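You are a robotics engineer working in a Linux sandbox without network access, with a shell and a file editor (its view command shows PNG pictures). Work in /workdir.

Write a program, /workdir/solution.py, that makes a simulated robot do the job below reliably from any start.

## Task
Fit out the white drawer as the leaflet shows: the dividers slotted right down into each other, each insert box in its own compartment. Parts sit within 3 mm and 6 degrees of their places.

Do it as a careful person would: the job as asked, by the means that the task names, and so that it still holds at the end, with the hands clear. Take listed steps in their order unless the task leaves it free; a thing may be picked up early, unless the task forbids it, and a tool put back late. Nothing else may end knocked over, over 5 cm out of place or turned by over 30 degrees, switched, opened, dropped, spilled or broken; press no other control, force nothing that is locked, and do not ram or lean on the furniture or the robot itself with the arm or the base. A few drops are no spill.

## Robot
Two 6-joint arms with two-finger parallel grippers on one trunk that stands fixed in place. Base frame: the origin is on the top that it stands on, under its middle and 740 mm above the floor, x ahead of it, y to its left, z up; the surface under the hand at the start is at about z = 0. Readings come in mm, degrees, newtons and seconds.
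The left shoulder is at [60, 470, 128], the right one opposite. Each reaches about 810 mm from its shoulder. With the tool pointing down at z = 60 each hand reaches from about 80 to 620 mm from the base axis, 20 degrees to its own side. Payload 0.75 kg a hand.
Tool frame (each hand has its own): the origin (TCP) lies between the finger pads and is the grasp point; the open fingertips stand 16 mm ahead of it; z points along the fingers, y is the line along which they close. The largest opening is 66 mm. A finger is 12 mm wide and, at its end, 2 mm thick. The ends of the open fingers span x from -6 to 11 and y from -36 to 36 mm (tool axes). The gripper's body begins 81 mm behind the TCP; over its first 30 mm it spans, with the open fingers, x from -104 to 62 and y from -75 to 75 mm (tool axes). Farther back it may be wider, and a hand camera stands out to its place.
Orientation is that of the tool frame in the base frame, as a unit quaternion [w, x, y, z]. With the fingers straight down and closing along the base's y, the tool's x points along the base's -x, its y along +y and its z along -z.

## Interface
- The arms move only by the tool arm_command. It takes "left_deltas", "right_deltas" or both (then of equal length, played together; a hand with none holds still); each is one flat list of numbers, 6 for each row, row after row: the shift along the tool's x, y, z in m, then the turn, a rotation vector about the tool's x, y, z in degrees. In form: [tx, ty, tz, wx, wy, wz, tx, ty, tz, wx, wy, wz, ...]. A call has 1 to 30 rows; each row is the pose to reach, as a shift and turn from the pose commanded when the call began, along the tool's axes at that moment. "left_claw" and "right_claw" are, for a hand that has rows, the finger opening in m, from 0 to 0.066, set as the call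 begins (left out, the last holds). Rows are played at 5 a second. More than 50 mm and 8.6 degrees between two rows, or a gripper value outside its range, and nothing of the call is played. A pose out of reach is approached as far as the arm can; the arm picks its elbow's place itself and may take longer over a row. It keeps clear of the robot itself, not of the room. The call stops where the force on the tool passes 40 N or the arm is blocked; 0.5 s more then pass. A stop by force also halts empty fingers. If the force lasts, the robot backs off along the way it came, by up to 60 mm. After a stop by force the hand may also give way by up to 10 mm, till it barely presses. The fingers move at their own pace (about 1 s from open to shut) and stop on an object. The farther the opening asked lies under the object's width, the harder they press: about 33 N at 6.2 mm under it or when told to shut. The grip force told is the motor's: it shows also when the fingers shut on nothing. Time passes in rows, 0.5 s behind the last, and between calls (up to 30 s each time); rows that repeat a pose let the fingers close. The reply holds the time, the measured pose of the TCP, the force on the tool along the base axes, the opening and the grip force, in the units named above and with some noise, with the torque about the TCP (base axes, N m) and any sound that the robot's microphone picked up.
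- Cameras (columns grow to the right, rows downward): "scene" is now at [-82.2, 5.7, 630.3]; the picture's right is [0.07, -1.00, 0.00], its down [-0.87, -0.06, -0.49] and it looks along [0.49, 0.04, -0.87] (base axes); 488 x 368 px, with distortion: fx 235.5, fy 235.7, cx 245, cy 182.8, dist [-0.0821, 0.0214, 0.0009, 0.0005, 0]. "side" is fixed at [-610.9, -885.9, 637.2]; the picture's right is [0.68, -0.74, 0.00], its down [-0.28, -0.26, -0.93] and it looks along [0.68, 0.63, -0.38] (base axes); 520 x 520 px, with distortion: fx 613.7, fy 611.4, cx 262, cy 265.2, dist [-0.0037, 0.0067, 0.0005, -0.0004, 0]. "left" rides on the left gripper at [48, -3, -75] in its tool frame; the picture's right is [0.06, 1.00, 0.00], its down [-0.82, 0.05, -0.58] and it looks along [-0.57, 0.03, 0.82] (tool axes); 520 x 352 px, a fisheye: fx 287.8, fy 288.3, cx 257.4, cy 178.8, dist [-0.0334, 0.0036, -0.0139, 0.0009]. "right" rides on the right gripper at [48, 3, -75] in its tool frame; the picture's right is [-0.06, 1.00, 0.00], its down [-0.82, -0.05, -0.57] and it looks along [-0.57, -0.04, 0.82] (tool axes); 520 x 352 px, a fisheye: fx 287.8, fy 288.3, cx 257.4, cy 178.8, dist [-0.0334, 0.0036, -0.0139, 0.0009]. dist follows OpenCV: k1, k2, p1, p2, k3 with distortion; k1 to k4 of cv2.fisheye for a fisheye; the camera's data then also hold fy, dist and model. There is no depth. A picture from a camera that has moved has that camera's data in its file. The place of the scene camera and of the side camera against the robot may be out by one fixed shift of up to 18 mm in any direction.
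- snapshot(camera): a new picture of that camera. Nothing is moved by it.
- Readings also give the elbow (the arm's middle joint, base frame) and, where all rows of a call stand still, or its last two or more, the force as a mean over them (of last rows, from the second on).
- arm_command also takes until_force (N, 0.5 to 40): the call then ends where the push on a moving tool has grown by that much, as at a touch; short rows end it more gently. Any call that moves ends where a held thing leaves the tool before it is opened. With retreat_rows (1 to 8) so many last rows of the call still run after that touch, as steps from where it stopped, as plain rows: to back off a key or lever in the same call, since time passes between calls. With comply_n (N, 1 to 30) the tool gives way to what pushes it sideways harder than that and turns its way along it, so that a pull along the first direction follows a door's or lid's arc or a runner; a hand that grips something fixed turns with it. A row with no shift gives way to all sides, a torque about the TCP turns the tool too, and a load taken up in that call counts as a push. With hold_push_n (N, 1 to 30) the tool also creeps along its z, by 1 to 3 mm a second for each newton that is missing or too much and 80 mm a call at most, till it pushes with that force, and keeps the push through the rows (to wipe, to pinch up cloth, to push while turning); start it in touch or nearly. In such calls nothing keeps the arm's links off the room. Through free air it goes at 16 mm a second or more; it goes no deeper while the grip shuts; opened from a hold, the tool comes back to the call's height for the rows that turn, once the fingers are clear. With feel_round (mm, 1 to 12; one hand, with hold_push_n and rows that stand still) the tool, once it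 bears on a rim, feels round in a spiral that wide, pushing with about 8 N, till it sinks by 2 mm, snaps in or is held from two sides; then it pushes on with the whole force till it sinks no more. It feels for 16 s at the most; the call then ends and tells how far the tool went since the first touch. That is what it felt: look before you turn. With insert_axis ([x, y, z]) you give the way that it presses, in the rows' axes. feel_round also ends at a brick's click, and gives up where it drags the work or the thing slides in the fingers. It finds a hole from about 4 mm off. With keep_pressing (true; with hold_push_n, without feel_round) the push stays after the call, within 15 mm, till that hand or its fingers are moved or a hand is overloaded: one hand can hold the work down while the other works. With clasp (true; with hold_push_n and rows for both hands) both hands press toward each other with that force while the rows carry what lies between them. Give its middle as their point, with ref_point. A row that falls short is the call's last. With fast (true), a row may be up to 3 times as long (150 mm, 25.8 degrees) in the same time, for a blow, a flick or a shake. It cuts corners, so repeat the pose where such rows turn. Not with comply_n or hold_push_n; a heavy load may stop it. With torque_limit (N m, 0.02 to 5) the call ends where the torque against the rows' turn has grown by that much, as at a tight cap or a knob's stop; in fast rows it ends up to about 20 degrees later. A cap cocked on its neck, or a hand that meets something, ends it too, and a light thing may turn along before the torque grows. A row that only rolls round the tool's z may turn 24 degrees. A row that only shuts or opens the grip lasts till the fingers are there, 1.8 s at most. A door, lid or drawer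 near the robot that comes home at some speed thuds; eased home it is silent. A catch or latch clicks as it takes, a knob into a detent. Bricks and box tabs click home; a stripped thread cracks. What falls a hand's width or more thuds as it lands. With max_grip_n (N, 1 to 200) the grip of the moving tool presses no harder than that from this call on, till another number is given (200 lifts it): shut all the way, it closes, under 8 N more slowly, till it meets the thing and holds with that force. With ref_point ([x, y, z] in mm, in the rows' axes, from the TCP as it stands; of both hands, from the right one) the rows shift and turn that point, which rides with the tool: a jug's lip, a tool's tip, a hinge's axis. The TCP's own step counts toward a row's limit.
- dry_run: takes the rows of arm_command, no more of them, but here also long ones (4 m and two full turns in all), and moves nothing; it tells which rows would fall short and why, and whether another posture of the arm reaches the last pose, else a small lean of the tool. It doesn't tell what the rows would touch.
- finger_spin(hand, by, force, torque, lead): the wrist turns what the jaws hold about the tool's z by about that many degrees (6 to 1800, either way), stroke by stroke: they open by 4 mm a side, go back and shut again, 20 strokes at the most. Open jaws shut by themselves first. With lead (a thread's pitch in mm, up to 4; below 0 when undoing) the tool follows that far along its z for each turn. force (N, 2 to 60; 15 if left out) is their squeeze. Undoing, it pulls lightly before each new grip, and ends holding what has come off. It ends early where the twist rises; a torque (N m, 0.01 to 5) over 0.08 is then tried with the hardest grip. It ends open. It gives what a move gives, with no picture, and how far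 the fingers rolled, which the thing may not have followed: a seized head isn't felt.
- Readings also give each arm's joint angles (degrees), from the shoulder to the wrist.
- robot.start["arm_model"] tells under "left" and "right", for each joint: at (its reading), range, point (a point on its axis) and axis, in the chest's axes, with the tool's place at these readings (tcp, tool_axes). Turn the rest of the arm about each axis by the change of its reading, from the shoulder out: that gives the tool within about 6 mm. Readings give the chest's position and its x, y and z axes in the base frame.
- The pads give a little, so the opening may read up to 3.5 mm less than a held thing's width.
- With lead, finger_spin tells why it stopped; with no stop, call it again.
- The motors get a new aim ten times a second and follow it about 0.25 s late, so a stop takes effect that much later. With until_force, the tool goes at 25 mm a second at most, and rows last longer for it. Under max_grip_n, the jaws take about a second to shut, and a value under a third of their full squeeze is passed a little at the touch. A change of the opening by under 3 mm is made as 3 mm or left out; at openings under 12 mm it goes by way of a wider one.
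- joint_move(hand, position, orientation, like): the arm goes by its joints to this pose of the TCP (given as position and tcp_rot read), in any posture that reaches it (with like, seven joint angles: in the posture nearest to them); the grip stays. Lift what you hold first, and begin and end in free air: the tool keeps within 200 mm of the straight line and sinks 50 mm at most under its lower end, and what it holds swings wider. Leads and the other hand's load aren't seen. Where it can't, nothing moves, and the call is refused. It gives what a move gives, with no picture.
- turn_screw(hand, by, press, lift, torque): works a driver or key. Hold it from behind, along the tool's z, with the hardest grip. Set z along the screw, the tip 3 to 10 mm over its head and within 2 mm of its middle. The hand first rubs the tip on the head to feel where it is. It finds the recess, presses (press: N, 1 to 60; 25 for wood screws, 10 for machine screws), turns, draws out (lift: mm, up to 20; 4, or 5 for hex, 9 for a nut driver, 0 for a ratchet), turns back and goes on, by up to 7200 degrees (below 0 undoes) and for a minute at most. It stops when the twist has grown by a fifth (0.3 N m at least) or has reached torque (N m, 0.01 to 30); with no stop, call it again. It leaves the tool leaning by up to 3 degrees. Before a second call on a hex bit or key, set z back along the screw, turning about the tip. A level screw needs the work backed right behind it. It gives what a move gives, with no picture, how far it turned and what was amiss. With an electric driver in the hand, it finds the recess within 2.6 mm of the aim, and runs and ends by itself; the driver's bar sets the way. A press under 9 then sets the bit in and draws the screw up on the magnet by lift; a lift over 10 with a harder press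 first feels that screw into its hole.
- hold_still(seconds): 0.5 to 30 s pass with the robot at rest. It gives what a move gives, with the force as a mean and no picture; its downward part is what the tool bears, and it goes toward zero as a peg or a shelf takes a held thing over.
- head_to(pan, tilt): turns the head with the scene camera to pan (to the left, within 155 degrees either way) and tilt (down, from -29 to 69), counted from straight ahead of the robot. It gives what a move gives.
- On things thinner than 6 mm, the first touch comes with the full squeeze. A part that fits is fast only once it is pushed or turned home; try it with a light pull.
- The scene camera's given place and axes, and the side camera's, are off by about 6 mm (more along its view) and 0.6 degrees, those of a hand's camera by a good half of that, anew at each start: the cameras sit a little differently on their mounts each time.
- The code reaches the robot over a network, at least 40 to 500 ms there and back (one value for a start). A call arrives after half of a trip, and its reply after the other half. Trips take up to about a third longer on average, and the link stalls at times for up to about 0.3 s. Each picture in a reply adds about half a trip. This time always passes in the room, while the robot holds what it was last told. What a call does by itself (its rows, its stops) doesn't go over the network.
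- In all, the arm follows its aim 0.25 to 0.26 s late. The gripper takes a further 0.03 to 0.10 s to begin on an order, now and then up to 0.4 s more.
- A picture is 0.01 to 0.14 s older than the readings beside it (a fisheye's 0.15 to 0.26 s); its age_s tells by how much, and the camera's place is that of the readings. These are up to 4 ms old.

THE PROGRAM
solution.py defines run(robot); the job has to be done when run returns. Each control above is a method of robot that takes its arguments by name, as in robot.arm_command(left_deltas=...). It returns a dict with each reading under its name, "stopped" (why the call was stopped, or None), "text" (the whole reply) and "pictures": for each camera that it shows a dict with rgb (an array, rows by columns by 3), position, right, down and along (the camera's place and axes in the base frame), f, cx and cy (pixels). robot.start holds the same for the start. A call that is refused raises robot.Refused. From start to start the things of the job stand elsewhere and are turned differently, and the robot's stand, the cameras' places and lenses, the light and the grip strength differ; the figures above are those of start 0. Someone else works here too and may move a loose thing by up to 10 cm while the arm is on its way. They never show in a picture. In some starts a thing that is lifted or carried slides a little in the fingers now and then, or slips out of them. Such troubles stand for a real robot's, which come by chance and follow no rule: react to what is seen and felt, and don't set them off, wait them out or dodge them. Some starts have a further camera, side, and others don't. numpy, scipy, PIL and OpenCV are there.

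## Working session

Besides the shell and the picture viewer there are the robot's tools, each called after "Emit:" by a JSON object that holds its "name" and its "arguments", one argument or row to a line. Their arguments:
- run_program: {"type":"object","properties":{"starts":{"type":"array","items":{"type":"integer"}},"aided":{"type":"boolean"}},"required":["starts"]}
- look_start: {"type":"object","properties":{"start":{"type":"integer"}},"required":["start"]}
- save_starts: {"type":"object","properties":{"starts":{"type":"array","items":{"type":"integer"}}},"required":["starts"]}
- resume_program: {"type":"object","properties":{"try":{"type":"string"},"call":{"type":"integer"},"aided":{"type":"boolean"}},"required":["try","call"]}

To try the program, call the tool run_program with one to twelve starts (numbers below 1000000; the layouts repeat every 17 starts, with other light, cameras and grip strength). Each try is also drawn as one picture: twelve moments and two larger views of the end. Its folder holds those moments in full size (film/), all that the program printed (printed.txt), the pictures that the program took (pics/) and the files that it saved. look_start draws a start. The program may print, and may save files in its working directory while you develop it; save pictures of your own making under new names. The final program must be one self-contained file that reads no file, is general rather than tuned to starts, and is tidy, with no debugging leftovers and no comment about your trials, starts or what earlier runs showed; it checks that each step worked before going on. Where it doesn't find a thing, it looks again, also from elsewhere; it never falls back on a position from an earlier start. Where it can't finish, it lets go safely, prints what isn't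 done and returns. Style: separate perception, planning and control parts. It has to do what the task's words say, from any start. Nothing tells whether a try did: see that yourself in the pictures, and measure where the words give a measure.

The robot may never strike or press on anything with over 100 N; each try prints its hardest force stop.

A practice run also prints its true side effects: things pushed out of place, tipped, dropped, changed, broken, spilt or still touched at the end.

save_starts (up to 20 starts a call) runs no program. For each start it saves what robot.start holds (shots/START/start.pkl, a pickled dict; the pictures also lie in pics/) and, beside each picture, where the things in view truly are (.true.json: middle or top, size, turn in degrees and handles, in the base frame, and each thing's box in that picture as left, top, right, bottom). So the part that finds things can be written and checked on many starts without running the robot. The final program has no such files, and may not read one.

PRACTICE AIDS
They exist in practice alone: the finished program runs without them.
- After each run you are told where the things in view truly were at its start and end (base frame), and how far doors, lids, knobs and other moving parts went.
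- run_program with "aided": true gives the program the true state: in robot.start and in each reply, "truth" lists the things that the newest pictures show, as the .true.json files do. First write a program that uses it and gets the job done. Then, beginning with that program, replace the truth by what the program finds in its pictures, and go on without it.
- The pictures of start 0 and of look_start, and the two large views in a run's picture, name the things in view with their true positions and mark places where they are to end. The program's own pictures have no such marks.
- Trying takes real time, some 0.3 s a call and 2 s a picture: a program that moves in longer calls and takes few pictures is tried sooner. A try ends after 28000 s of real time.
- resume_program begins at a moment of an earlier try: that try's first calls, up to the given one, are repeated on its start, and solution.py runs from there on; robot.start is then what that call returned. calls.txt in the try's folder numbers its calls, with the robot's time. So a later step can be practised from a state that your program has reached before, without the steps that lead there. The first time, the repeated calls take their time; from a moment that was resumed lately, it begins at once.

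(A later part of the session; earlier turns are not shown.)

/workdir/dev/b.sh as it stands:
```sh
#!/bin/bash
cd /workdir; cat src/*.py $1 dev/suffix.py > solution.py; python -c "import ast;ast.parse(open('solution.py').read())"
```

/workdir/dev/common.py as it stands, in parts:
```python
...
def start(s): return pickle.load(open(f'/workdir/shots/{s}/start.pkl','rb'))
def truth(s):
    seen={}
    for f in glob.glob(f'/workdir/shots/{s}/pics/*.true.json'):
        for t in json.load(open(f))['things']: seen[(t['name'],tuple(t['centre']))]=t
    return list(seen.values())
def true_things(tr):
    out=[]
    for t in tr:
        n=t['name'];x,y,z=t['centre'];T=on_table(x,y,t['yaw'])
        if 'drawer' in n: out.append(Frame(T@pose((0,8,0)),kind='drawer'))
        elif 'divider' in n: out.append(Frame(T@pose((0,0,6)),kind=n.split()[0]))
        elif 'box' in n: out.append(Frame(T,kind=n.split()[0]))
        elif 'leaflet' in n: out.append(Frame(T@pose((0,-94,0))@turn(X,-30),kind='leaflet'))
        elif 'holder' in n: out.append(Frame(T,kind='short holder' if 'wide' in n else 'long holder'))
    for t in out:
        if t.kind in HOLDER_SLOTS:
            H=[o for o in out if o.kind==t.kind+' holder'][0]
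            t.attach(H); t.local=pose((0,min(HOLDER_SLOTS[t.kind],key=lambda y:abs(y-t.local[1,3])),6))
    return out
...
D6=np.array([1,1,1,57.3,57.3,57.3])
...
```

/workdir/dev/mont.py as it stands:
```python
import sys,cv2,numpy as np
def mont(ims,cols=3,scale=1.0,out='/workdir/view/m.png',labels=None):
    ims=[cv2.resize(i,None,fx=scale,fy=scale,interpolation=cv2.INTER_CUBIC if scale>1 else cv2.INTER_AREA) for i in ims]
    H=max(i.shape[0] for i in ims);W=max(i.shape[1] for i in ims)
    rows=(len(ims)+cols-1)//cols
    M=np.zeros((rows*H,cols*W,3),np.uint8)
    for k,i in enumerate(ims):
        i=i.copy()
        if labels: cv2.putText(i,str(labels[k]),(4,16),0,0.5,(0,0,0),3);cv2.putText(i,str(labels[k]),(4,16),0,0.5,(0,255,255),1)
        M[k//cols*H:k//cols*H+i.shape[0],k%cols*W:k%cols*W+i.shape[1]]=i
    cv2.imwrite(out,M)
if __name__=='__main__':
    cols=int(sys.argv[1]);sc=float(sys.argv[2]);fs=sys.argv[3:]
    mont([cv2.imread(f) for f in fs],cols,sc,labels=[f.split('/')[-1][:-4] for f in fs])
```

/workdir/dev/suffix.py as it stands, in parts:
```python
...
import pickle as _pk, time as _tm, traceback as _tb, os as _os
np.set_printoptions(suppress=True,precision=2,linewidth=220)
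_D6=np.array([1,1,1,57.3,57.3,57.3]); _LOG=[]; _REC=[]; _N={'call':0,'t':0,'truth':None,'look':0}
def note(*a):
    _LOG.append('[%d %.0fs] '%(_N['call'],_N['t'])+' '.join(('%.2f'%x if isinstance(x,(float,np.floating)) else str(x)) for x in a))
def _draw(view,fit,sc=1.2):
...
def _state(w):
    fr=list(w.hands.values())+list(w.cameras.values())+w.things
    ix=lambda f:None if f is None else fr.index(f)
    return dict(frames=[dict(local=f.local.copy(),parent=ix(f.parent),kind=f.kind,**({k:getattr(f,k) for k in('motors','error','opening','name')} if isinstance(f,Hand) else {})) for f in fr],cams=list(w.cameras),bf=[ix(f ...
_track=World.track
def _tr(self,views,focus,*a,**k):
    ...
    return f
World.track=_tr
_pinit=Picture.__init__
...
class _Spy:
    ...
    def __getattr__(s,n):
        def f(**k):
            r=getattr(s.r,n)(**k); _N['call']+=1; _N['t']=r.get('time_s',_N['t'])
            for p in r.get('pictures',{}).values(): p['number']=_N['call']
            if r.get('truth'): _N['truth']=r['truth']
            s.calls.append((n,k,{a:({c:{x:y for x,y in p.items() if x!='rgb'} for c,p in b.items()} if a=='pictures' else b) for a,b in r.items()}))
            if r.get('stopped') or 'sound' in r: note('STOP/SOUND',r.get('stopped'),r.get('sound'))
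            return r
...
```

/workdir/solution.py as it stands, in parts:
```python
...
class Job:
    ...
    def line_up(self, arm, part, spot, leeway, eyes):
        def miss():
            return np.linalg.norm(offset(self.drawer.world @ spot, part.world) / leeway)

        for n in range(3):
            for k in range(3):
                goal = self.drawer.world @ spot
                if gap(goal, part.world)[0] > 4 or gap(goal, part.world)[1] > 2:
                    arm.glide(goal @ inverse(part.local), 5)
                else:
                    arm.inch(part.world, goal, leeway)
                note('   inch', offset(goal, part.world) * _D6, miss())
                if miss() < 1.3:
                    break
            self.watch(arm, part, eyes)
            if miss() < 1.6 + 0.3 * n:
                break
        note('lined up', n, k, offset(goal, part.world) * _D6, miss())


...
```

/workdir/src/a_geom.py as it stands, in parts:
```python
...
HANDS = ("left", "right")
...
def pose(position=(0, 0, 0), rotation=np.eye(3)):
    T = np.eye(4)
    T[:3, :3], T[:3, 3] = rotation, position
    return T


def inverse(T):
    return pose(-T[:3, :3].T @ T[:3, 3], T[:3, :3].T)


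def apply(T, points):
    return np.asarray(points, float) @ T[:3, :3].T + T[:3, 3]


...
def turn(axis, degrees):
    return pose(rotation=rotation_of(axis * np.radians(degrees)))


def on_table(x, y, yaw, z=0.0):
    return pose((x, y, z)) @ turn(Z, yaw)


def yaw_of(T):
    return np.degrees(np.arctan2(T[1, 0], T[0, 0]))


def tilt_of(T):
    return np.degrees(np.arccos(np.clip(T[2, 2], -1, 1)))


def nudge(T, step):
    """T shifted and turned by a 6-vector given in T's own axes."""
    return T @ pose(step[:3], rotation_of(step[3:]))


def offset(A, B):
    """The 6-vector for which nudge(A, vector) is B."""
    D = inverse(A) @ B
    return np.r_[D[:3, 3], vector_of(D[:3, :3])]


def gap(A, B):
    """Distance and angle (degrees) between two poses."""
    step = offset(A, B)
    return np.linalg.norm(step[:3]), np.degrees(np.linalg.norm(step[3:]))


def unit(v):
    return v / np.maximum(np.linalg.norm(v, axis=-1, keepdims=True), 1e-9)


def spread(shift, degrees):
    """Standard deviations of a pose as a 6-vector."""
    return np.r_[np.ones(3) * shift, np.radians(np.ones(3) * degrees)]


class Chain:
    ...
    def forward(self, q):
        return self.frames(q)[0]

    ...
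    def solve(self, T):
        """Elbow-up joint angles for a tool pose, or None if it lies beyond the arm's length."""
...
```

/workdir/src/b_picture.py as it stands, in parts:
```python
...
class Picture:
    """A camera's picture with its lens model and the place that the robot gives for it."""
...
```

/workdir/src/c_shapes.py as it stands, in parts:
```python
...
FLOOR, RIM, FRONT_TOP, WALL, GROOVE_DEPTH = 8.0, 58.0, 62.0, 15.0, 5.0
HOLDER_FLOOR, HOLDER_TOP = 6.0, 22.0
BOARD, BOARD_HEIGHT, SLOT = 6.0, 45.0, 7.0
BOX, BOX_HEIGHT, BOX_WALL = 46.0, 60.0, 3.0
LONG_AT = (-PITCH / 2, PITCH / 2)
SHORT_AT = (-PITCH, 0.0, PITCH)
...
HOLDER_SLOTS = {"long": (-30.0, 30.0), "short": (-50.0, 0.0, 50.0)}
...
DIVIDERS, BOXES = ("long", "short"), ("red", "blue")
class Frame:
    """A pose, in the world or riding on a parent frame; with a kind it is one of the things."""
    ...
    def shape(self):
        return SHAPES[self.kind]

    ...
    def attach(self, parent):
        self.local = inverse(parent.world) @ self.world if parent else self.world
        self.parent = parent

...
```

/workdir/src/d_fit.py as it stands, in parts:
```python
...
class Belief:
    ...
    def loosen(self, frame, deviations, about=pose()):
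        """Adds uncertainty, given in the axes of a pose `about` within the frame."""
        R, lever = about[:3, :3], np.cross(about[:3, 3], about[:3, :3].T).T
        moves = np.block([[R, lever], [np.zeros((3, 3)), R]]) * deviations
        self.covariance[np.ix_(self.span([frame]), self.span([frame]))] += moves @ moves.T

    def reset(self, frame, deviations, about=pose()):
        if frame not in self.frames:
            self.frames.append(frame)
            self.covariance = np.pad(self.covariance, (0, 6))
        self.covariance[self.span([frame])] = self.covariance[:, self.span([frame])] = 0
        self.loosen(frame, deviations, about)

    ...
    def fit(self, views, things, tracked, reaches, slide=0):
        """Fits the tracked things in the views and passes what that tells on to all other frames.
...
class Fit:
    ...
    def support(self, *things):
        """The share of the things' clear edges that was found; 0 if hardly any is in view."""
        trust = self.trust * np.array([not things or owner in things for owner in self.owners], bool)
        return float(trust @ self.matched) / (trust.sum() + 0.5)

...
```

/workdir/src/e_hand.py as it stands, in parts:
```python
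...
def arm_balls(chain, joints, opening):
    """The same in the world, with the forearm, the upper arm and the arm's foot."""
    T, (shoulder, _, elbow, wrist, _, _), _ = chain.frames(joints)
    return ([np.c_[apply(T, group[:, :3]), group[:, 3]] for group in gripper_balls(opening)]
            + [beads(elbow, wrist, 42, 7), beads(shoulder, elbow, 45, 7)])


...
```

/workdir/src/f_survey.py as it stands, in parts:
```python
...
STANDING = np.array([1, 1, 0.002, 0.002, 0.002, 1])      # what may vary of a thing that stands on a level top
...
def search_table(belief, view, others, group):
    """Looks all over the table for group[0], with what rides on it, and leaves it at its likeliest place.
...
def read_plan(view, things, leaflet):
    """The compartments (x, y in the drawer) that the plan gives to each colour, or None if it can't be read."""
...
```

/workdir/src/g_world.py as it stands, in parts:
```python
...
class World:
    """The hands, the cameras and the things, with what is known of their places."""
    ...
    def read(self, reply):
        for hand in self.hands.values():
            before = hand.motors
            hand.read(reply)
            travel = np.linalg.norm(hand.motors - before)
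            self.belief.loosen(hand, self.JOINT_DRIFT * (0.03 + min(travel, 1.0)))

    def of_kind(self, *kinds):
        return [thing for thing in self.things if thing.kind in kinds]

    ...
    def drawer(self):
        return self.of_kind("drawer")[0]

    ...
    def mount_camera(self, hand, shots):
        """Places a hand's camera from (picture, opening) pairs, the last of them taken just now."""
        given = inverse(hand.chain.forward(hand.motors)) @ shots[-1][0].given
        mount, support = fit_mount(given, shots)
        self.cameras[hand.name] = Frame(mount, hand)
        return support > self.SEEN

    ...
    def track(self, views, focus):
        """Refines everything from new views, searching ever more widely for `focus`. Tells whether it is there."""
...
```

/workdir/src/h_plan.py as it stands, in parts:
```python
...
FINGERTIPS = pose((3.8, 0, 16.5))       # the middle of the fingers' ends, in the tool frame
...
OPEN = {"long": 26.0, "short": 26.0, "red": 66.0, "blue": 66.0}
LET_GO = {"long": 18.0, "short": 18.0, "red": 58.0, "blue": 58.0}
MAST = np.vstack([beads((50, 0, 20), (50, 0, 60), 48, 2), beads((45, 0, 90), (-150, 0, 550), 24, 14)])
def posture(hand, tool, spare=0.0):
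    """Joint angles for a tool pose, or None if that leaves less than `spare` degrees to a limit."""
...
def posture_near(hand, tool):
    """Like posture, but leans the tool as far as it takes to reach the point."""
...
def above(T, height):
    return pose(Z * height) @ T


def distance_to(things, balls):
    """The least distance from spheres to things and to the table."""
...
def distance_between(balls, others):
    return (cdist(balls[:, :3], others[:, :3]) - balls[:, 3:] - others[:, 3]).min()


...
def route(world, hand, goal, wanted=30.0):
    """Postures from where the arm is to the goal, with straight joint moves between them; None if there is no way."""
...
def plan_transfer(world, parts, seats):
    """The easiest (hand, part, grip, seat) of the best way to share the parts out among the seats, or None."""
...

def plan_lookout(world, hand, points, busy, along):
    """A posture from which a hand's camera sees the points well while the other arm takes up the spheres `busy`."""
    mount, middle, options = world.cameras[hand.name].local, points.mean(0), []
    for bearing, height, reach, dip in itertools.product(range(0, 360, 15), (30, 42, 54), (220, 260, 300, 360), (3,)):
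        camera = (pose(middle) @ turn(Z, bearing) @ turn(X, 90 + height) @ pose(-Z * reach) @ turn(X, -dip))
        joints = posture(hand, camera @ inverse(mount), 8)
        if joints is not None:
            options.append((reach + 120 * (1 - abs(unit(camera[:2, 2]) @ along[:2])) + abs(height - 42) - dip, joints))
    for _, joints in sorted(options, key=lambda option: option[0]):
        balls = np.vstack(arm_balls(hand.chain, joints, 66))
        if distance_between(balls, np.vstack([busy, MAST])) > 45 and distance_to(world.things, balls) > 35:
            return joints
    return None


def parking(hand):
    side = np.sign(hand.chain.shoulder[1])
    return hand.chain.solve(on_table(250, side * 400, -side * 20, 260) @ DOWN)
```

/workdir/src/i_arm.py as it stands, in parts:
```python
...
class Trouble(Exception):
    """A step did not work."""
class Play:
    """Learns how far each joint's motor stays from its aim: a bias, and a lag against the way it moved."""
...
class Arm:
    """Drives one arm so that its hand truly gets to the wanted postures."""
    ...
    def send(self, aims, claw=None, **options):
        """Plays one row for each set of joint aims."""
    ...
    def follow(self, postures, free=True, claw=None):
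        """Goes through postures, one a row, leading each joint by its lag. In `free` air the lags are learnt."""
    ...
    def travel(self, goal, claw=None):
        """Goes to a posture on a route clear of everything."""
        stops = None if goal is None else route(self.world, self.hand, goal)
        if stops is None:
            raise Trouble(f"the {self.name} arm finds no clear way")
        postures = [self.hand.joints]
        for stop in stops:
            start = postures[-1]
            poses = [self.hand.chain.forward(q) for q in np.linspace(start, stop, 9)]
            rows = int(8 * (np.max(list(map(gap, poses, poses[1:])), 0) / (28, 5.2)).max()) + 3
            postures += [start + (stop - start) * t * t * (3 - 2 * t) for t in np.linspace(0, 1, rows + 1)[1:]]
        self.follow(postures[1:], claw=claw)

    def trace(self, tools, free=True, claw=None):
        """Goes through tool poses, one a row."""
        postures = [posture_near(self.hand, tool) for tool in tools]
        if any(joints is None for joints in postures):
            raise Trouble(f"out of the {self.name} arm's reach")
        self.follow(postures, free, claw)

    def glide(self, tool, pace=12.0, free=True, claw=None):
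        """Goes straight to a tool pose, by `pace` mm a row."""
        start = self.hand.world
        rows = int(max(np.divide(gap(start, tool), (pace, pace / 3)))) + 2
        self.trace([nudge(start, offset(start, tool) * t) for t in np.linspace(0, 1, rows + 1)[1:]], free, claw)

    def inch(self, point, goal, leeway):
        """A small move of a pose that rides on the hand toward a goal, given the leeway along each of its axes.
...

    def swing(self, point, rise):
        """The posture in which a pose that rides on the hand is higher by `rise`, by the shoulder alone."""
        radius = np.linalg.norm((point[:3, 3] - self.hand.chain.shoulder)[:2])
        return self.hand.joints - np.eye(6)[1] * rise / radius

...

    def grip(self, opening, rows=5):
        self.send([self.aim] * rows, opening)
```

```bash
cd /workdir && python - <<'E'
p='src/i_arm.py'; s=open(p).read()
a=s.index("    def swing("); b=s.index("    def grip(")
s=s[:a]+'''    def grip(self, opening, **options):
        self.send([self.aim] * 5, opening, **options)
'''
open(p,'w').write(s)

p='src/h_plan.py'; s=open(p).read()
a=s.index("def plan_lookout"); b=s.index("def parking")
s=s[:a]+'''def plan_lookout(world, hand, target, busy):
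    """A posture from which a hand's camera sees a point well while the other arm takes up the spheres `busy`."""
    mount, along, options = world.cameras[hand.name].local, world.drawer.world[:2, 0], []
    for bearing, height, reach in itertools.product(range(0, 360, 15), (30, 42, 54), (220, 260, 300, 360)):
        camera = pose(target) @ turn(Z, bearing) @ turn(X, 90 + height) @ pose(-Z * reach) @ turn(X, -3)
        joints = posture(hand, camera @ inverse(mount), 8)
        if joints is not None:
            options.append((reach + 120 * (1 - abs(unit(camera[:2, 2]) @ along)) + abs(height - 42), joints))
    for _, joints in sorted(options, key=lambda option: option[0]):
        balls = np.vstack(arm_balls(hand.chain, joints, 66))
        if distance_between(balls, np.vstack([busy, MAST])) > 45 and distance_to(world.things, balls) > 35:
            return joints
    return None


'''+s[b:]
open(p,'w').write(s)
E
cat > src/j_job.py <<'E'


# ======================================================================
# Control: the robot as a whole
# ======================================================================

class Worker:
    """Both arms and the cameras."""

    def __init__(self, robot):
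        self.robot, self.world = robot, World(robot.start)
        self.arms = {name: Arm(robot, self.world, name) for name in HANDS}

    def other(self, arm):
        return self.arms[HANDS[1 - HANDS.index(arm.name)]]

    def picture(self, camera):
        return Picture(self.robot.snapshot(camera=camera)["pictures"][camera])

    def look(self, cameras, focus):
        if not self.world.track([self.world.view(name, self.picture(name)) for name in cameras], focus):
            raise Trouble(f"the {focus.kind} part is not where it was")

    def park(self, arm):
        if np.abs(arm.hand.joints - parking(arm.hand)).max() > 0.15:
            arm.travel(parking(arm.hand))

    def go(self, arm, tools, claw=None):
        """Takes an arm to the first of some tool poses, and the other arm out of the way of them all."""
        postures = [arm.reach(tool) for tool in tools]
        busy = np.vstack([group for joints in postures for group in arm_balls(arm.hand.chain, joints, 66)])
        crowded = distance_between(busy, np.vstack(self.world.balls(self.other(arm).hand))) < 50
        if crowded or route(self.world, arm.hand, postures[0]) is None:
            self.park(self.other(arm))
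        arm.travel(postures[0], claw)
        return busy

    def calibrate(self):
        for name, arm in self.arms.items():
            shots = [(Picture(self.robot.start["pictures"][name]), self.robot.start[name + "_width"])]
            arm.grip(14)
            shots.append((self.picture(name), arm.hand.opening))
            self.world.mount_camera(arm.hand, shots)
            arm.travel(parking(arm.hand), claw=66)

    def survey(self):
        world = self.world
        view = world.view("scene", self.picture("scene"))
        for kind in ("drawer", "leaflet", "long holder", "short holder", "red", "red", "blue", "blue"):
            root = Frame(pose(), kind=kind)
            stored = kind.split()[0]
            group = [root] + [Frame(pose((0, y, HOLDER_FLOOR)), root, stored) for y in HOLDER_SLOTS.get(stored, ())]
            found = search_table(world.belief, view, world.things, group)
            note('found', kind, np.array(found), root.world[:2, 3], yaw_of(root.world))
            for divider in group[1:]:
                world.belief.reset(divider, spread((1, 0.4, 0.05), (1, 0.05, 0.3)))
            world.things += group
        return read_plan(view, world.things, *world.of_kind("leaflet"))


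# ======================================================================
# Control: fitting one part
# ======================================================================

class Fitting:
    """Brings one part to its seat in the drawer."""

    def __init__(self, worker, hand, part, grip, seat):
        self.worker, self.world, self.arm = worker, worker.world, worker.arms[hand.name]
        self.hand, self.part, self.grip, self.seat = hand, part, grip, seat
        self.eyes = [hand.name]

    def run(self):
        note('=== FIT', self.part.kind, self.hand.name, 'grip', (self.grip @ FINGERTIPS)[:3, 3], 180 - tilt_of(self.grip), 'seat', self.seat[:2, 3], yaw_of(self.seat))
        self.take()
        self.lift()
        self.bring()
        for _ in range(5):
            self.enter()
            if self.sink():
                break
            self.move(above(pose(), 62), pace=6)
            self.watch(touched=True)
        else:
            raise Trouble(f"the {self.part.kind} part does not go in")
        self.release()

    def tool(self, spot):
        """The tool pose that puts the held part at a spot, which is given from its seat."""
        return self.world.drawer.world @ self.seat @ spot @ inverse(self.part.local)

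    @property
    def spot(self):
        return inverse(self.world.drawer.world @ self.seat) @ self.part.world

    def heights(self):
        """The lowest and the highest corner of the part's foot over its seat."""
        corners = self.part.shape.corners
        z = apply(self.spot, corners[corners[:, 2] == 0])[:, 2]
        return z.min(), z.max()

    def move(self, spot, pace):
        self.arm.glide(self.tool(spot), pace, free=False)

    def watch(self, touched=False):
        belief = self.world.belief
        slip = spread((0.5, 0.03, 0.5), (0.05, 3, 0.03)) if touched else spread((0.2, 0.03, 0.2), (0.05, 0.4, 0.03))
        belief.loosen(self.part, slip, inverse(self.part.local) @ FINGERTIPS @ pose(-5 * Z))
        if touched:
            belief.loosen(self.world.drawer, spread(0.7, 0.3) * STANDING)
            belief.loosen(self.hand, self.world.JOINT_DRIFT * 0.3)
        self.worker.look(self.eyes, self.part)
        note('  at', np.array(self.heights()), offset(pose(), self.spot) * _D6, 'F', self.hand.force, 'grip', offset(self.grip @ FINGERTIPS, inverse(self.part.local) @ FINGERTIPS) * _D6)

    def take(self):
        arm, hand, part, grip = self.arm, self.hand, self.part, self.grip
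        self.worker.go(arm, [above(part.world @ grip, height) for height in (85, 0)], OPEN[part.kind])
        self.worker.look(self.eyes, part)
        for height in (34, 0):
            for _ in range(3):
                arm.glide(above(part.world @ grip, height))
                self.worker.look(self.eyes, part)
                miss = offset(above(part.world @ grip, height) @ FINGERTIPS, hand.world @ FINGERTIPS)
                note('  approach', height, miss * _D6)
                if np.all(np.abs(miss) < spread(np.add((2.5, 1.3, 2), height / 15), 2)):
                    break
        arm.grip(0, max_grip_n=16 if part.kind in BOXES else 200)
        note('  width', hand.opening)
        if abs(hand.opening + 1.5 - (BOX if part.kind in BOXES else BOARD)) > 3:
            raise Trouble(f"the fingers missed the {part.kind} part")
        part.attach(hand)
        pinch = grip @ FINGERTIPS
        pinch = nudge(pinch, offset(pinch, inverse(part.local) @ FINGERTIPS) * (1, 0, 1, 0, 1, 0))
        part.local = FINGERTIPS @ inverse(pinch)
        self.world.belief.reset(part, spread((1, 0.3, 1), (1.5, 2, 0.5)), pinch)

    def lift(self):
        self.arm.glide(above(self.hand.world, 30), pace=6, free=False)
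        self.arm.glide(above(self.hand.world, 65))
        self.watch()

    def bring(self):
        helper = self.worker.other(self.arm)
        spots = [above(pose(), 80), pose(), *self.entry()[::4]]
        busy = self.worker.go(self.arm, [self.tool(spot) for spot in spots])
        lookout = plan_lookout(self.world, helper.hand, apply(self.world.drawer.world @ self.seat, 50 * Z), busy)
        note('  lookout', lookout)
        if lookout is not None:
            helper.travel(lookout, claw=66)
            self.worker.look([helper.name], self.world.drawer)
        self.worker.look(self.eyes, self.world.drawer)
        self.eyes = [self.hand.name, "scene" if lookout is None else helper.name]
        self.watch(touched=True)

    def line_up(self, spot, leeway):
        def miss():
            return np.linalg.norm(offset(spot, self.spot) / leeway)

        for patience in (1.6, 1.9, 2.2):
            for _ in range(3):
                if np.any(np.greater(gap(spot, self.spot), (4, 2))):
                    self.arm.glide(self.tool(spot), pace=5)
                else:
                    self.arm.inch(self.part.world, self.tool(spot) @ self.part.local, leeway)
                note('   inch', offset(spot, self.spot) * _D6, miss())
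                if miss() < 1.3:
                    break
            self.watch()
            if miss() < patience:
                break
        note('  lined up', offset(spot, self.spot) * _D6, miss())

    def release(self):
        part = self.part
        self.arm.grip(LET_GO[part.kind], max_grip_n=200)
        part.attach(self.world.drawer)
        part.local = self.seat @ on_table(*np.clip([*self.spot[:2, 3], yaw_of(self.spot)], -0.5, 0.5))
        self.world.belief.reset(part, spread(0.7, 0.7))
        self.arm.glide(above(self.hand.world, 35), pace=7, free=False)
        self.arm.glide(above(self.hand.world, 40))
        self.worker.look(self.eyes, part)
        note('  RELEASED', np.array(self.heights()), offset(pose(), self.spot) * _D6)


class BoxFitting(Fitting):
    def entry(self):
        return [above(pose(), height) for height in np.linspace(60, 40, 7)]

    def enter(self):
        first, *rest = self.entry()
        self.line_up(first, spread((1.1, 1.1, 3), (2, 2, 1.5)))
        self.arm.trace([self.tool(spot) for spot in rest], free=False)
        self.watch(touched=True)

    def sink(self):
        for _ in range(6):
            before = self.heights()[1]
            self.move(above(pose(), before - 6 if before > 43 else max(before - 22, 0)), pace=4)
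            self.watch(touched=True)
            if self.heights()[1] < 4 or self.heights()[1] > before - 1:
                break
        return self.heights()[1] < 12


class DividerFitting(Fitting):
    def entry(self):
        """Leaning, the board sets its low edge on the slots' rims, slides till that catches, and stands up."""
        side = np.sign(apply(inverse(self.world.drawer.world @ self.seat), self.hand.chain.shoulder)[1])
        if self.part.kind == "long":
            keys = [(0, 0, 55, 12, 0), (0, 0, 46, 12, 5), (0, 5, 44, 12, 6), (0, 3.5, 42, 0, 8)]
        else:
            keys = [(-2, 0, 58, 12, 0), (-2, 0, 48, 12, 5), (1.5, 0, 46, 12, 4), (0, 0, 41, 12, 4), (0, 5.5, 39, 12, 6),
                    (0, 3.5, 37, 0, 8)]
        front = -np.sign(self.seat[1, 0])
        path = [keys[0]] + [key for a, b in zip(keys, keys[1:]) for key in np.linspace(a, b, b[-1] + 1)[1:]]
        return [pose((front * x, side * y, z)) @ turn(X, -side * lean) @ pose(-side * Y * BOARD / 2) for x, y, z, lean, _ in path]

    def enter(self):
        first, *rest = self.entry()
        self.line_up(first, spread((0.7, 0.9, 2), (2, 1.2, 0.3 if self.part.kind == "long" else 0.8)))
        self.arm.trace([self.tool(spot) for spot in rest], free=False)
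        self.watch(touched=True)

    def sink(self):
        gates, stalls = (50, 0) if self.part.kind == "long" else (54, 50, 45, 22.5, 0), 0
        for _ in range(14):
            low, high = self.heights()
            if high < 1.5:
                return True
            if stalls > 3 or high > 44 and high - low > 9:
                break
            level = self.spot[2, 3]
            gate = max(gate for gate in gates if gate < high + 1)
            if stalls:
                phases = np.linspace(0, 4 * np.pi, 21)[1:]
                size = 1 + 0.5 * stalls
                note('  wiggle', stalls)
                self.arm.trace([self.tool(pose((size * np.sin(a), 0.7 * size * np.sin(1.5 * a), level - 2 - a / 3))) for a in phases], free=False)
            else:
                self.move(above(pose(), max(level - 22, min(gate, level) - 5)), pace=3)
            self.watch(touched=True)
            stalls = stalls + 1 if self.heights()[1] > high - 1.5 or abs(self.heights()[1] - gate) < 1 else 0
        return False


# ======================================================================
# The job
# ======================================================================

def run(robot):
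    worker = Worker(robot)
    world = worker.world
    worker.calibrate()
    plan = worker.survey()
    steps = {"long": [pose((0, y, FLOOR)) for y in LONG_AT], "short": [on_table(x, 0, 90, FLOOR) for x in SHORT_AT]}
    steps.update({kind: [pose((x, y, FLOOR)) for x, y in plan[kind]] for kind in BOXES})
    for kind, seats in steps.items():
        while seats:
            parts = [part for part in world.of_kind(kind) if part.parent is not world.drawer]
            hand, part, grip, seat = plan_transfer(world, parts, seats)
            (BoxFitting if kind in BOXES else DividerFitting)(worker, hand, part, grip, seat).run()
            seats = [other for other in seats if gap(other, seat)[0] > 1]
    for arm in worker.arms.values():
        worker.park(arm)
E
python - <<'E'
p='/workdir/dev/suffix.py'; s=open(p).read()
a=s.index("_track=World.track"); b=s.index("World.track=_tr")
s=s[:a]+'''_track=World.track; _FITS=[]
def note_fit(fit,focus,blur): _FITS.append((fit,fit.support(focus),fit.support(),blur))
def _tr(self,views,focus,*a,**k):
    st,fr=_state(self); e0={h:x.world.copy() for h,x in self.hands.items()}; l0=focus.local.copy(); _FITS.clear()
    ok=_track(self,views,focus,*a,**k)
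    f=max(_FITS,key=lambda r:r[1]+r[2])[0]
    names=[[n for n,c in self.cameras.items() if c is v.camera][0] for v in views]
    _REC.append(dict(state=st,after=_state(self)[0]['frames'],focus=fr.index(focus),pics=[(n,getattr(v.picture,'number',0)) for n,v in zip(names,views)],truth=_N['truth']))
    note('LOOK' if ok and len(_FITS)==1 else 'HARDLY' if ok else 'NOTSEEN',len(_REC)-1,focus.kind,*['sup %.2f all %.2f blur %.1f;'%r[1:] for r in _FITS],*[n[0]+str(offset(e0[n],self.hands[n].world)*_D6) for n in names if n in HANDS],'f',offset(l0,focus.local)*_D6)
    for n,v in zip(names,views): cv2.imwrite('o%03d_%s.jpg'%(len(_REC)-1,n),_draw(v,f),[1,85])
    return ok
'''+s[b:]
s=s.replace("precision=2","precision=1")
open(p,'w').write(s)
E
dev/b.sh
```

```text
(no output)
```

Emit:
{"name": "run_program", "arguments": {
  "starts": [6,8,13,16],
  "aided": true
}}

```text
start 6: the program ran to its end; ended at 13 s after 7 calls; force stops 0; side effects: none; picture: runs/009_start6/film.png
truly, at the start (base frame, mm): white drawer middle [253.0, -17.0, 31.0], turned -5.0 degrees; long divider middle [201.0, 220.0, 29.0], turned -55.0 degrees; long divider middle [250.0, 255.0, 29.0], turned -55.0 degrees; short divider middle [182.0, -257.0, 29.0], turned -117.0 degrees; short divider middle [227.0, -280.0, 29.0], turned -117.0 degrees; short divider middle [271.0, -302.0, 29.0], turned -117.0 degrees; red insert box middle [364.0, 315.0, 30.0], turned -38.0 degrees; red insert box middle [401.0, -293.0, 30.0], turned 93.0 degrees; blue insert box middle [513.0, -346.0, 30.0], turned -94.0 degrees; blue insert box middle [411.0, 215.0, 30.0], turned 97.0 degrees; short slotted holder middle [225.0, 238.0, 11.0], turned -55.0 degrees; leaflet middle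 [549.0, -50.0, 133.0], turned -90.0 degrees; wide slotted holder middle [227.0, -280.0, 11.0], turned -117.0 degrees
truly, at the end (base frame, mm): white drawer middle [253.0, -17.0, 31.0], turned -5.0 degrees; long divider middle [201.0, 220.0, 29.0], turned -55.0 degrees; long divider middle [250.0, 255.0, 29.0], turned -55.0 degrees; short divider middle [182.0, -257.0, 29.0], turned -117.0 degrees; short divider middle [227.0, -280.0, 29.0], turned -117.0 degrees; short divider middle [271.0, -302.0, 29.0], turned -117.0 degrees; red insert box middle [364.0, 315.0, 30.0], turned -38.0 degrees; red insert box middle [401.0, -293.0, 30.0], turned 93.0 degrees; blue insert box middle [513.0, -346.0, 30.0], turned -94.0 degrees; blue insert box middle [411.0, 215.0, 30.0], turned 97.0 degrees; wide slotted holder middle [227.0, -280.0, 11.0], turned -117.0 degrees; short slotted holder middle [225.0, 238.0, 11.0], turned -55.0 degrees
d, part, grip, seat).run()
    ~~~~~~~~~~~~~~~~~~~~~~~~~~~~~~~~~~~~~~~~~~~~~~~~~~~~~~~~~~~~~~~~~~~~~~~~~~~~~~~~~~~~~^^
  File "solution.py", line 1316, in run
    self.take()
    ~~~~~~~~~^^
  File "solution.py", line 1358, in take
    self.worker.go(arm, [above(part.world @ grip, height) for height in (85, 0)], OPEN[part.kind])
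    ~~~~~~~~~~~~~~^^^^^^^^^^^^^^^^^^^^^^^^^^^^^^^^^^^^^^^^^^^^^^^^^^^^^^^^^^^^^^^^^^^^^^^^^^^^^^^^
  File "solution.py", line 1271, in go
    postures = [arm.reach(tool) for tool in tools]
                ^^^^^^^^^
AttributeError: 'Arm' object has no attribute 'reach'

start 8: the program ran to its end; ended at 13 s after 7 calls; force stops 0; side effects: none; picture: runs/009_start8/film.png
truly, at the start (base frame, mm): white drawer middle [278.0, 3.0, 31.0], turned -174.0 degrees; long divider middle [241.0, 306.0, 29.0], turned -84.0 degrees; long divider middle [300.0, 312.0, 29.0], turned -84.0 degrees; short divider middle [177.0, -294.0, 29.0], turned -84.0 degrees; short divider middle [227.0, -289.0, 29.0], turned -84.0 degrees; short divider middle [277.0, -285.0, 29.0], turned -84.0 degrees; red insert box middle [560.0, 280.0, 30.0], turned -52.0 degrees; red insert box middle [398.0, -171.0, 30.0], turned -104.0 degrees; blue insert box middle [413.0, -334.0, 30.0], turned -153.0 degrees; blue insert box middle [375.0, 245.0, 30.0], turned -128.0 degrees; short slotted holder middle [270.0, 309.0, 11.0], turned -84.0 degrees; wide slotted holder middle [227.0, -289.0, 11.0], turned -84.0 degrees; leaflet middle [602.0, -12.0, 133.0], turned -89.0 degrees
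truly, at the end (base frame, mm): white drawer middle [278.0, 3.0, 31.0], turned -174.0 degrees; long divider middle [241.0, 306.0, 29.0], turned -84.0 degrees; long divider middle [300.0, 312.0, 29.0], turned -84.0 degrees; short divider middle [177.0, -294.0, 29.0], turned -84.0 degrees; short divider middle [227.0, -289.0, 29.0], turned -84.0 degrees; short divider middle [277.0, -285.0, 29.0], turned -84.0 degrees; red insert box middle [560.0, 280.0, 30.0], turned -52.0 degrees; red insert box middle [398.0, -171.0, 30.0], turned -104.0 degrees; blue insert box middle [413.0, -334.0, 30.0], turned -153.0 degrees; blue insert box middle [375.0, 245.0, 30.0], turned -128.0 degrees; short slotted holder middle [270.0, 309.0, 11.0], turned -84.0 degrees; wide slotted holder middle [227.0, -289.0, 11.0], turned -84.0 degrees
d, part, grip, seat).run()
    ~~~~~~~~~~~~~~~~~~~~~~~~~~~~~~~~~~~~~~~~~~~~~~~~~~~~~~~~~~~~~~~~~~~~~~~~~~~~~~~~~~~~~^^
  File "solution.py", line 1316, in run
    self.take()
    ~~~~~~~~~^^
  File "solution.py", line 1358, in take
    self.worker.go(arm, [above(part.world @ grip, height) for height in (85, 0)], OPEN[part.kind])
    ~~~~~~~~~~~~~~^^^^^^^^^^^^^^^^^^^^^^^^^^^^^^^^^^^^^^^^^^^^^^^^^^^^^^^^^^^^^^^^^^^^^^^^^^^^^^^^
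  File "solution.py", line 1271, in go
    postures = [arm.reach(tool) for tool in tools]
                ^^^^^^^^^
AttributeError: 'Arm' object has no attribute 'reach'

start 13: the program ran to its end; ended at 14 s after 7 calls; force stops 0; side effects: none; picture: runs/009_start13/film.png
truly, at the start (base frame, mm): white drawer middle [292.0, -50.0, 31.0], turned -90.0 degrees; long divider middle [178.0, 249.0, 29.0], turned -91.0 degrees; long divider middle [238.0, 248.0, 29.0], turned -91.0 degrees; short divider middle [138.0, -255.0, 29.0], turned -108.0 degrees; short divider middle [186.0, -271.0, 29.0], turned -108.0 degrees; short divider middle [234.0, -286.0, 29.0], turned -108.0 degrees; red insert box middle [322.0, 292.0, 30.0], turned 21.0 degrees; red insert box middle [439.0, -137.0, 30.0], turned -113.0 degrees; blue insert box middle [446.0, -392.0, 30.0], turned -88.0 degrees; blue insert box middle [399.0, 167.0, 30.0], turned -64.0 degrees; short slotted holder middle [208.0, 248.0, 11.0], turned -91.0 degrees; wide slotted holder middle [186.0, -271.0, 11.0], turned -108.0 degrees; leaflet middle [604.0, -91.0, 133.0], turned -89.0 degrees
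truly, at the end (base frame, mm): white drawer middle [292.0, -50.0, 31.0], turned -90.0 degrees; long divider middle [178.0, 249.0, 29.0], turned -91.0 degrees; long divider middle [238.0, 248.0, 29.0], turned -91.0 degrees; short divider middle [138.0, -255.0, 29.0], turned -108.0 degrees; short divider middle [186.0, -271.0, 29.0], turned -108.0 degrees; short divider middle [234.0, -286.0, 29.0], turned -108.0 degrees; red insert box middle [322.0, 292.0, 30.0], turned 21.0 degrees; red insert box middle [439.0, -137.0, 30.0], turned -113.0 degrees; blue insert box middle [446.0, -392.0, 30.0], turned -88.0 degrees; blue insert box middle [399.0, 167.0, 30.0], turned -64.0 degrees; wide slotted holder middle [186.0, -271.0, 11.0], turned -108.0 degrees; short slotted holder middle [208.0, 248.0, 11.0], turned -91.0 degrees
d, part, grip, seat).run()
    ~~~~~~~~~~~~~~~~~~~~~~~~~~~~~~~~~~~~~~~~~~~~~~~~~~~~~~~~~~~~~~~~~~~~~~~~~~~~~~~~~~~~~^^
  File "solution.py", line 1316, in run
    self.take()
    ~~~~~~~~~^^
  File "solution.py", line 1358, in take
    self.worker.go(arm, [above(part.world @ grip, height) for height in (85, 0)], OPEN[part.kind])
    ~~~~~~~~~~~~~~^^^^^^^^^^^^^^^^^^^^^^^^^^^^^^^^^^^^^^^^^^^^^^^^^^^^^^^^^^^^^^^^^^^^^^^^^^^^^^^^
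  File "solution.py", line 1271, in go
    postures = [arm.reach(tool) for tool in tools]
                ^^^^^^^^^
AttributeError: 'Arm' object has no attribute 'reach'

start 16: the program ran to its end; ended at 14 s after 7 calls; force stops 0; side effects: none; picture: runs/009_start16/film.png
truly, at the start (base frame, mm): white drawer middle [257.0, 4.0, 31.0], turned 4.0 degrees; long divider middle [187.0, 225.0, 29.0], turned -56.0 degrees; long divider middle [237.0, 259.0, 29.0], turned -56.0 degrees; short divider middle [151.0, -232.0, 29.0], turned -108.0 degrees; short divider middle [198.0, -247.0, 29.0], turned -108.0 degrees; short divider middle [246.0, -262.0, 29.0], turned -108.0 degrees; red insert box middle [352.0, 271.0, 30.0], turned 164.0 degrees; red insert box middle [337.0, -277.0, 30.0], turned 29.0 degrees; blue insert box middle [385.0, -361.0, 30.0], turned 89.0 degrees; blue insert box middle [376.0, 181.0, 30.0], turned 131.0 degrees; short slotted holder middle [212.0, 242.0, 11.0], turned -56.0 degrees; leaflet middle [551.0, -69.0, 133.0], turned -89.0 degrees; wide slotted holder middle [198.0, -247.0, 11.0], turned -108.0 degrees
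truly, at the end (base frame, mm): white drawer middle [257.0, 4.0, 31.0], turned 4.0 degrees; long divider middle [187.0, 225.0, 29.0], turned -56.0 degrees; long divider middle [237.0, 259.0, 29.0], turned -56.0 degrees; short divider middle [151.0, -232.0, 29.0], turned -108.0 degrees; short divider middle [198.0, -247.0, 29.0], turned -108.0 degrees; short divider middle [246.0, -262.0, 29.0], turned -108.0 degrees; red insert box middle [352.0, 271.0, 30.0], turned 164.0 degrees; red insert box middle [337.0, -277.0, 30.0], turned 29.0 degrees; blue insert box middle [385.0, -361.0, 30.0], turned 89.0 degrees; blue insert box middle [376.0, 181.0, 30.0], turned 131.0 degrees; wide slotted holder middle [198.0, -247.0, 11.0], turned -108.0 degrees; short slotted holder middle [212.0, 242.0, 11.0], turned -56.0 degrees
d, part, grip, seat).run()
    ~~~~~~~~~~~~~~~~~~~~~~~~~~~~~~~~~~~~~~~~~~~~~~~~~~~~~~~~~~~~~~~~~~~~~~~~~~~~~~~~~~~~~^^
  File "solution.py", line 1316, in run
    self.take()
    ~~~~~~~~~^^
  File "solution.py", line 1358, in take
    self.worker.go(arm, [above(part.world @ grip, height) for height in (85, 0)], OPEN[part.kind])
    ~~~~~~~~~~~~~~^^^^^^^^^^^^^^^^^^^^^^^^^^^^^^^^^^^^^^^^^^^^^^^^^^^^^^^^^^^^^^^^^^^^^^^^^^^^^^^^
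  File "solution.py", line 1271, in go
    postures = [arm.reach(tool) for tool in tools]
                ^^^^^^^^^
AttributeError: 'Arm' object has no attribute 'reach'
```

```bash
cd /workdir && python - <<'E'
p='src/i_arm.py'; s=open(p).read()
a=s.index("    def trace("); b=s.index("    def glide(")
s=s[:a]+'''    def reach(self, tool):
        joints = posture_near(self.hand, tool)
        if joints is None:
            raise Trouble(f"a place is out of the {self.name} arm's reach")
        return joints

    def trace(self, tools, free=True, claw=None):
        """Goes through tool poses, one a row."""
        self.follow([self.reach(tool) for tool in tools], free, claw)

'''+s[b:]
s=s.replace("stops = None if goal is None else route(self.world, self.hand, goal)","stops = route(self.world, self.hand, goal)")
open(p,'w').write(s)
E
cat > dev/mock.py <<'E'
exec(open('/workdir/dev/common.py').read())
import traceback
_D6=D6; LOG=[]
def note(*a): LOG.append(' '.join(map(str,a)))
class Mock:
    class Refused(Exception): pass
    def __init__(s,n):
        s.start=start(n); s.W=World(s.start); s.q={h:s.W.hands[h].motors for h in HANDS}; s.w={h:66 for h in HANDS}; s.t=0; s.n=0
    def arm_command(s,**k):
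        s.n+=1
        for h in HANDS:
            if h+'_deltas' in k:
                c=s.W.hands[h].chain; rows=np.reshape(k[h+'_deltas'],(-1,6)); T=c.forward(s.q[h]); s.t+=len(rows)*.2+1
                P=[T]+[nudge(T,np.r_[x[:3]*1000,np.radians(x[3:])]) for x in rows]
                g=np.max(list(map(gap,P,P[1:])),0); assert g[0]<50 and g[1]<8.6 and len(rows)<=30,g
                s.q[h]=c.solve(P[-1])
                if h+'_claw' in k: s.w[h]=k[h+'_claw']*1000 or (45 if k.get('max_grip_n',200)<100 else 4.8)
        r={'stopped':None}
        for h in HANDS:
            r[h+'_joint angles']=np.insert(np.degrees(s.q[h]),2,0); r[h+'_position']=s.W.hands[h].chain.forward(s.q[h])[:3,3]; r[h+'_width']=s.w[h]; r[h+'_ft_force']=[0,0,0]
        return r
Play.lag=lambda s,d:np.zeros(6)
Worker.look=lambda s,*a,**k:None
def cal(s):
    for n,a in s.arms.items():
        s.world.cameras[n]=Frame(inverse(a.hand.world)@Picture(s.robot.start['pictures'][n]).given,a.hand); a.travel(parking(a.hand))
Worker.calibrate=cal
def sur(s):
    if not s.world.things:
        s.world.things=true_things(truth(N))
        for t in s.world.things: s.world.belief.reset(t,spread(1,1))
    return {'red':[(-81,-54),(81,54)],'blue':[(27,-54),(-27,0)]}
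Worker.survey=sur
if __name__=='__main__':
  for N in map(int,sys.argv[1:]) if sys.argv[1:] else range(17):
    R=Mock(N); LOG.clear(); t0=time.time()
    try: run(R)
    except Exception: print(LOG[-1],traceback.format_exc(limit=-2)[-400:])
    print(N,'t %.0f calls %d real %.0f'%(R.t,R.n,time.time()-t0),'lookouts',''.join('-' if 'None' in l else '+' for l in LOG if 'lookout' in l))
E
python dev/mock.py
```

```text
0 t 486 calls 149 real 8 lookouts +++++++++
1 t 480 calls 149 real 7 lookouts +++++++++
2 t 480 calls 151 real 5 lookouts +++++++++
3 t 498 calls 151 real 6 lookouts +++++++++
4 t 484 calls 150 real 5 lookouts +++++++++
5 t 495 calls 150 real 7 lookouts +++++++++
6 t 513 calls 156 real 6 lookouts +++++++++
7 t 481 calls 148 real 6 lookouts +++++++++
8 t 531 calls 162 real 7 lookouts +++++++++
9 t 502 calls 152 real 5 lookouts +++++++++
10 t 488 calls 150 real 6 lookouts +++++++++
  RELEASED [0. 0.] [ 0.  0.  0.  0.  0. -0.] Traceback (most recent call last):
  File "/workdir/dev/mock.py", line 37, in <module>
    try: run(R)
         ~~~^^^
  File "/workdir/src/j_job.py", line 260, in run
    hand, part, grip, seat = plan_transfer(world, parts, seats)
    ^^^^^^^^^^^^^^^^^^^^^^
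TypeError: cannot unpack non-iterable NoneType object

11 t 218 calls 66 real 3 lookouts ++++
12 t 492 calls 150 real 7 lookouts +++++++++
13 t 493 calls 150 real 6 lookouts +++++++++
14 t 488 calls 150 real 6 lookouts +++++++++
15 t 485 calls 150 real 5 lookouts +++++++++
16 t 521 calls 160 real 6 lookouts +++++++++
```

```bash
cd /workdir && dev/b.sh
```

```text
(no output)
```

Emit:
{"name": "run_program", "arguments": {
  "starts": [6,8,13,2],
  "aided": true
}}

```text
start 6: the program ran to its end; ended at 791 s after 497 calls; force stops 0; side effects: none; picture: runs/010_start6/film.png
truly, at the start (base frame, mm): white drawer middle [253.0, -17.0, 31.0], turned -5.0 degrees; long divider middle [201.0, 220.0, 29.0], turned -55.0 degrees; long divider middle [250.0, 255.0, 29.0], turned -55.0 degrees; short divider middle [182.0, -257.0, 29.0], turned -117.0 degrees; short divider middle [227.0, -280.0, 29.0], turned -117.0 degrees; short divider middle [271.0, -302.0, 29.0], turned -117.0 degrees; red insert box middle [364.0, 315.0, 30.0], turned -38.0 degrees; red insert box middle [401.0, -293.0, 30.0], turned 93.0 degrees; blue insert box middle [513.0, -346.0, 30.0], turned -94.0 degrees; blue insert box middle [411.0, 215.0, 30.0], turned 97.0 degrees; short slotted holder middle [225.0, 238.0, 11.0], turned -55.0 degrees; leaflet middle [549.0, -50.0, 133.0], turned -90.0 degrees; wide slotted holder middle [227.0, -280.0, 11.0], turned -117.0 degrees
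truly, at the end (base frame, mm): white drawer middle [252.0, -15.0, 31.0], turned -6.0 degrees; long divider middle [256.0, 20.0, 32.0], turned -6.0 degrees; long divider middle [250.0, -34.0, 32.0], turned -6.0 degrees; short divider middle [307.0, -13.0, 32.0], turned -96.0 degrees; short divider middle [254.0, -7.0, 32.0], turned -96.0 degrees; short divider middle [199.0, -2.0, 32.0], turned -96.0 degrees; red insert box middle [340.0, 38.0, 39.0], turned -96.0 degrees; red insert box middle [167.0, -54.0, 39.0], turned 174.0 degrees; blue insert box middle [274.0, -64.0, 39.0], turned -6.0 degrees; blue insert box middle [226.0, -6.0, 39.0], turned -6.0 degrees; wide slotted holder middle [225.0, -279.0, 11.0], turned -118.0 degrees; short slotted holder middle [226.0, 238.0, 11.0], turned -55.0 degrees

start 8: the program ran to its end; ended at 480 s after 293 calls; force stops 0; side effects: none; picture: runs/010_start8/film.png
truly, at the start (base frame, mm): white drawer middle [278.0, 3.0, 31.0], turned -174.0 degrees; long divider middle [241.0, 306.0, 29.0], turned -84.0 degrees; long divider middle [300.0, 312.0, 29.0], turned -84.0 degrees; short divider middle [177.0, -294.0, 29.0], turned -84.0 degrees; short divider middle [227.0, -289.0, 29.0], turned -84.0 degrees; short divider middle [277.0, -285.0, 29.0], turned -84.0 degrees; red insert box middle [560.0, 280.0, 30.0], turned -52.0 degrees; red insert box middle [398.0, -171.0, 30.0], turned -104.0 degrees; blue insert box middle [413.0, -334.0, 30.0], turned -153.0 degrees; blue insert box middle [375.0, 245.0, 30.0], turned -128.0 degrees; short slotted holder middle [270.0, 309.0, 11.0], turned -84.0 degrees; wide slotted holder middle [227.0, -289.0, 11.0], turned -84.0 degrees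; leaflet middle [602.0, -12.0, 133.0], turned -89.0 degrees
truly, at the end (base frame, mm): white drawer middle [278.0, 2.0, 31.0], turned -174.0 degrees; long divider middle [283.0, -32.0, 32.0], turned 6.0 degrees; long divider middle [277.0, 21.0, 32.0], turned 6.0 degrees; short divider middle [334.0, 1.0, 32.0], turned -84.0 degrees; short divider middle [226.0, -12.0, 32.0], turned -84.0 degrees; short divider middle [280.0, -6.0, 32.0], turned -84.0 degrees; red insert box middle [560.0, 280.0, 30.0], turned -52.0 degrees; red insert box middle [466.0, -206.0, 30.0], turned -102.0 degrees; blue insert box middle [413.0, -334.0, 30.0], turned -153.0 degrees; blue insert box middle [375.0, 245.0, 30.0], turned -128.0 degrees; wide slotted holder middle [226.0, -290.0, 11.0], turned -84.0 degrees; leaflet middle [602.0, -12.0, 133.0], turned -89.0 degrees; short slotted holder middle [271.0, 310.0, 11.0], turned -84.0 degrees
_run(spy)
         ~~~~^^^^^
  File "solution.py", line 1505, in run
    (BoxFitting if kind in BOXES else DividerFitting)(worker, hand, part, grip, seat).run()
    ~~~~~~~~~~~~~~~~~~~~~~~~~~~~~~~~~~~~~~~~~~~~~~~~~~~~~~~~~~~~~~~~~~~~~~~~~~~~~~~~~~~~~^^
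  File "solution.py", line 1319, in run
    self.take()
    ~~~~~~~~~^^
  File "solution.py", line 1366, in take
    self.worker.look(self.eyes, part)
    ~~~~~~~~~~~~~~~~^^^^^^^^^^^^^^^^^
  File "solution.py", line 1266, in look
    raise Trouble(f"the {focus.kind} part is not where it was")
<run_path>.Trouble: the red part is not where it was

start 13: the program ran to its end; ended at 861 s after 495 calls; force stops 0; side effects: none; picture: runs/010_start13/film.png
truly, at the start (base frame, mm): white drawer middle [292.0, -50.0, 31.0], turned -90.0 degrees; long divider middle [178.0, 249.0, 29.0], turned -91.0 degrees; long divider middle [238.0, 248.0, 29.0], turned -91.0 degrees; short divider middle [138.0, -255.0, 29.0], turned -108.0 degrees; short divider middle [186.0, -271.0, 29.0], turned -108.0 degrees; short divider middle [234.0, -286.0, 29.0], turned -108.0 degrees; red insert box middle [322.0, 292.0, 30.0], turned 21.0 degrees; red insert box middle [439.0, -137.0, 30.0], turned -113.0 degrees; blue insert box middle [446.0, -392.0, 30.0], turned -88.0 degrees; blue insert box middle [399.0, 167.0, 30.0], turned -64.0 degrees; short slotted holder middle [208.0, 248.0, 11.0], turned -91.0 degrees; wide slotted holder middle [186.0, -271.0, 11.0], turned -108.0 degrees; leaflet middle [604.0, -91.0, 133.0], turned -89.0 degrees
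truly, at the end (base frame, mm): white drawer middle [291.0, -46.0, 31.0], turned -91.0 degrees; long divider middle [326.0, -47.0, 32.0], turned -91.0 degrees; long divider middle [272.0, -45.0, 32.0], turned -91.0 degrees; short divider middle [298.0, -100.0, 32.0], turned 178.0 degrees; short divider middle [299.0, -46.0, 32.0], turned 177.0 degrees; short divider middle [300.0, 8.0, 32.0], turned 178.0 degrees; red insert box middle [245.0, 36.0, 39.0], turned 89.0 degrees; red insert box middle [352.0, -128.0, 39.0], turned -1.0 degrees; blue insert box middle [246.0, -72.0, 39.0], turned -91.0 degrees; blue insert box middle [298.0, -20.0, 39.0], turned -91.0 degrees; wide slotted holder middle [184.0, -270.0, 11.0], turned -108.0 degrees; short slotted holder middle [207.0, 248.0, 11.0], turned -91.0 degrees

start 2: the program ran to its end; ended at 726 s after 444 calls; force stops 0; side effects: none; picture: runs/010_start2/film.png
truly, at the start (base frame, mm): white drawer middle [276.0, 54.0, 31.0], turned -106.0 degrees; long divider middle [243.0, 352.0, 29.0], turned -70.0 degrees; long divider middle [299.0, 372.0, 29.0], turned -70.0 degrees; short divider middle [160.0, -178.0, 29.0], turned -124.0 degrees; short divider middle [201.0, -206.0, 29.0], turned -124.0 degrees; short divider middle [242.0, -234.0, 29.0], turned -124.0 degrees; red insert box middle [461.0, 346.0, 30.0], turned -173.0 degrees; red insert box middle [455.0, -126.0, 30.0], turned 75.0 degrees; blue insert box middle [340.0, -206.0, 30.0], turned -160.0 degrees; blue insert box middle [427.0, 252.0, 30.0], turned 157.0 degrees; short slotted holder middle [271.0, 362.0, 11.0], turned -70.0 degrees; wide slotted holder middle [201.0, -206.0, 11.0], turned -124.0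 degrees; leaflet middle [605.0, 34.0, 133.0], turned -90.0 degrees
truly, at the end (base frame, mm): white drawer middle [277.0, 54.0, 31.0], turned -106.0 degrees; long divider middle [311.0, 45.0, 32.0], turned -106.0 degrees; long divider middle [259.0, 59.0, 32.0], turned -106.0 degrees; short divider middle [300.0, 104.0, 32.0], turned 164.0 degrees; short divider middle [285.0, 52.0, 32.0], turned -16.0 degrees; short divider middle [271.0, 0.0, 32.0], turned 165.0 degrees; red insert box middle [257.0, 144.0, 39.0], turned 164.0 degrees; red insert box middle [315.0, -41.0, 39.0], turned 74.0 degrees; blue insert box middle [226.0, 40.0, 39.0], turned 166.0 degrees; blue insert box middle [293.0, 77.0, 39.0], turned 164.0 degrees; short slotted holder middle [273.0, 363.0, 11.0], turned -71.0 degrees; wide slotted holder middle [200.0, -205.0, 11.0], turned -124.0 degrees
```

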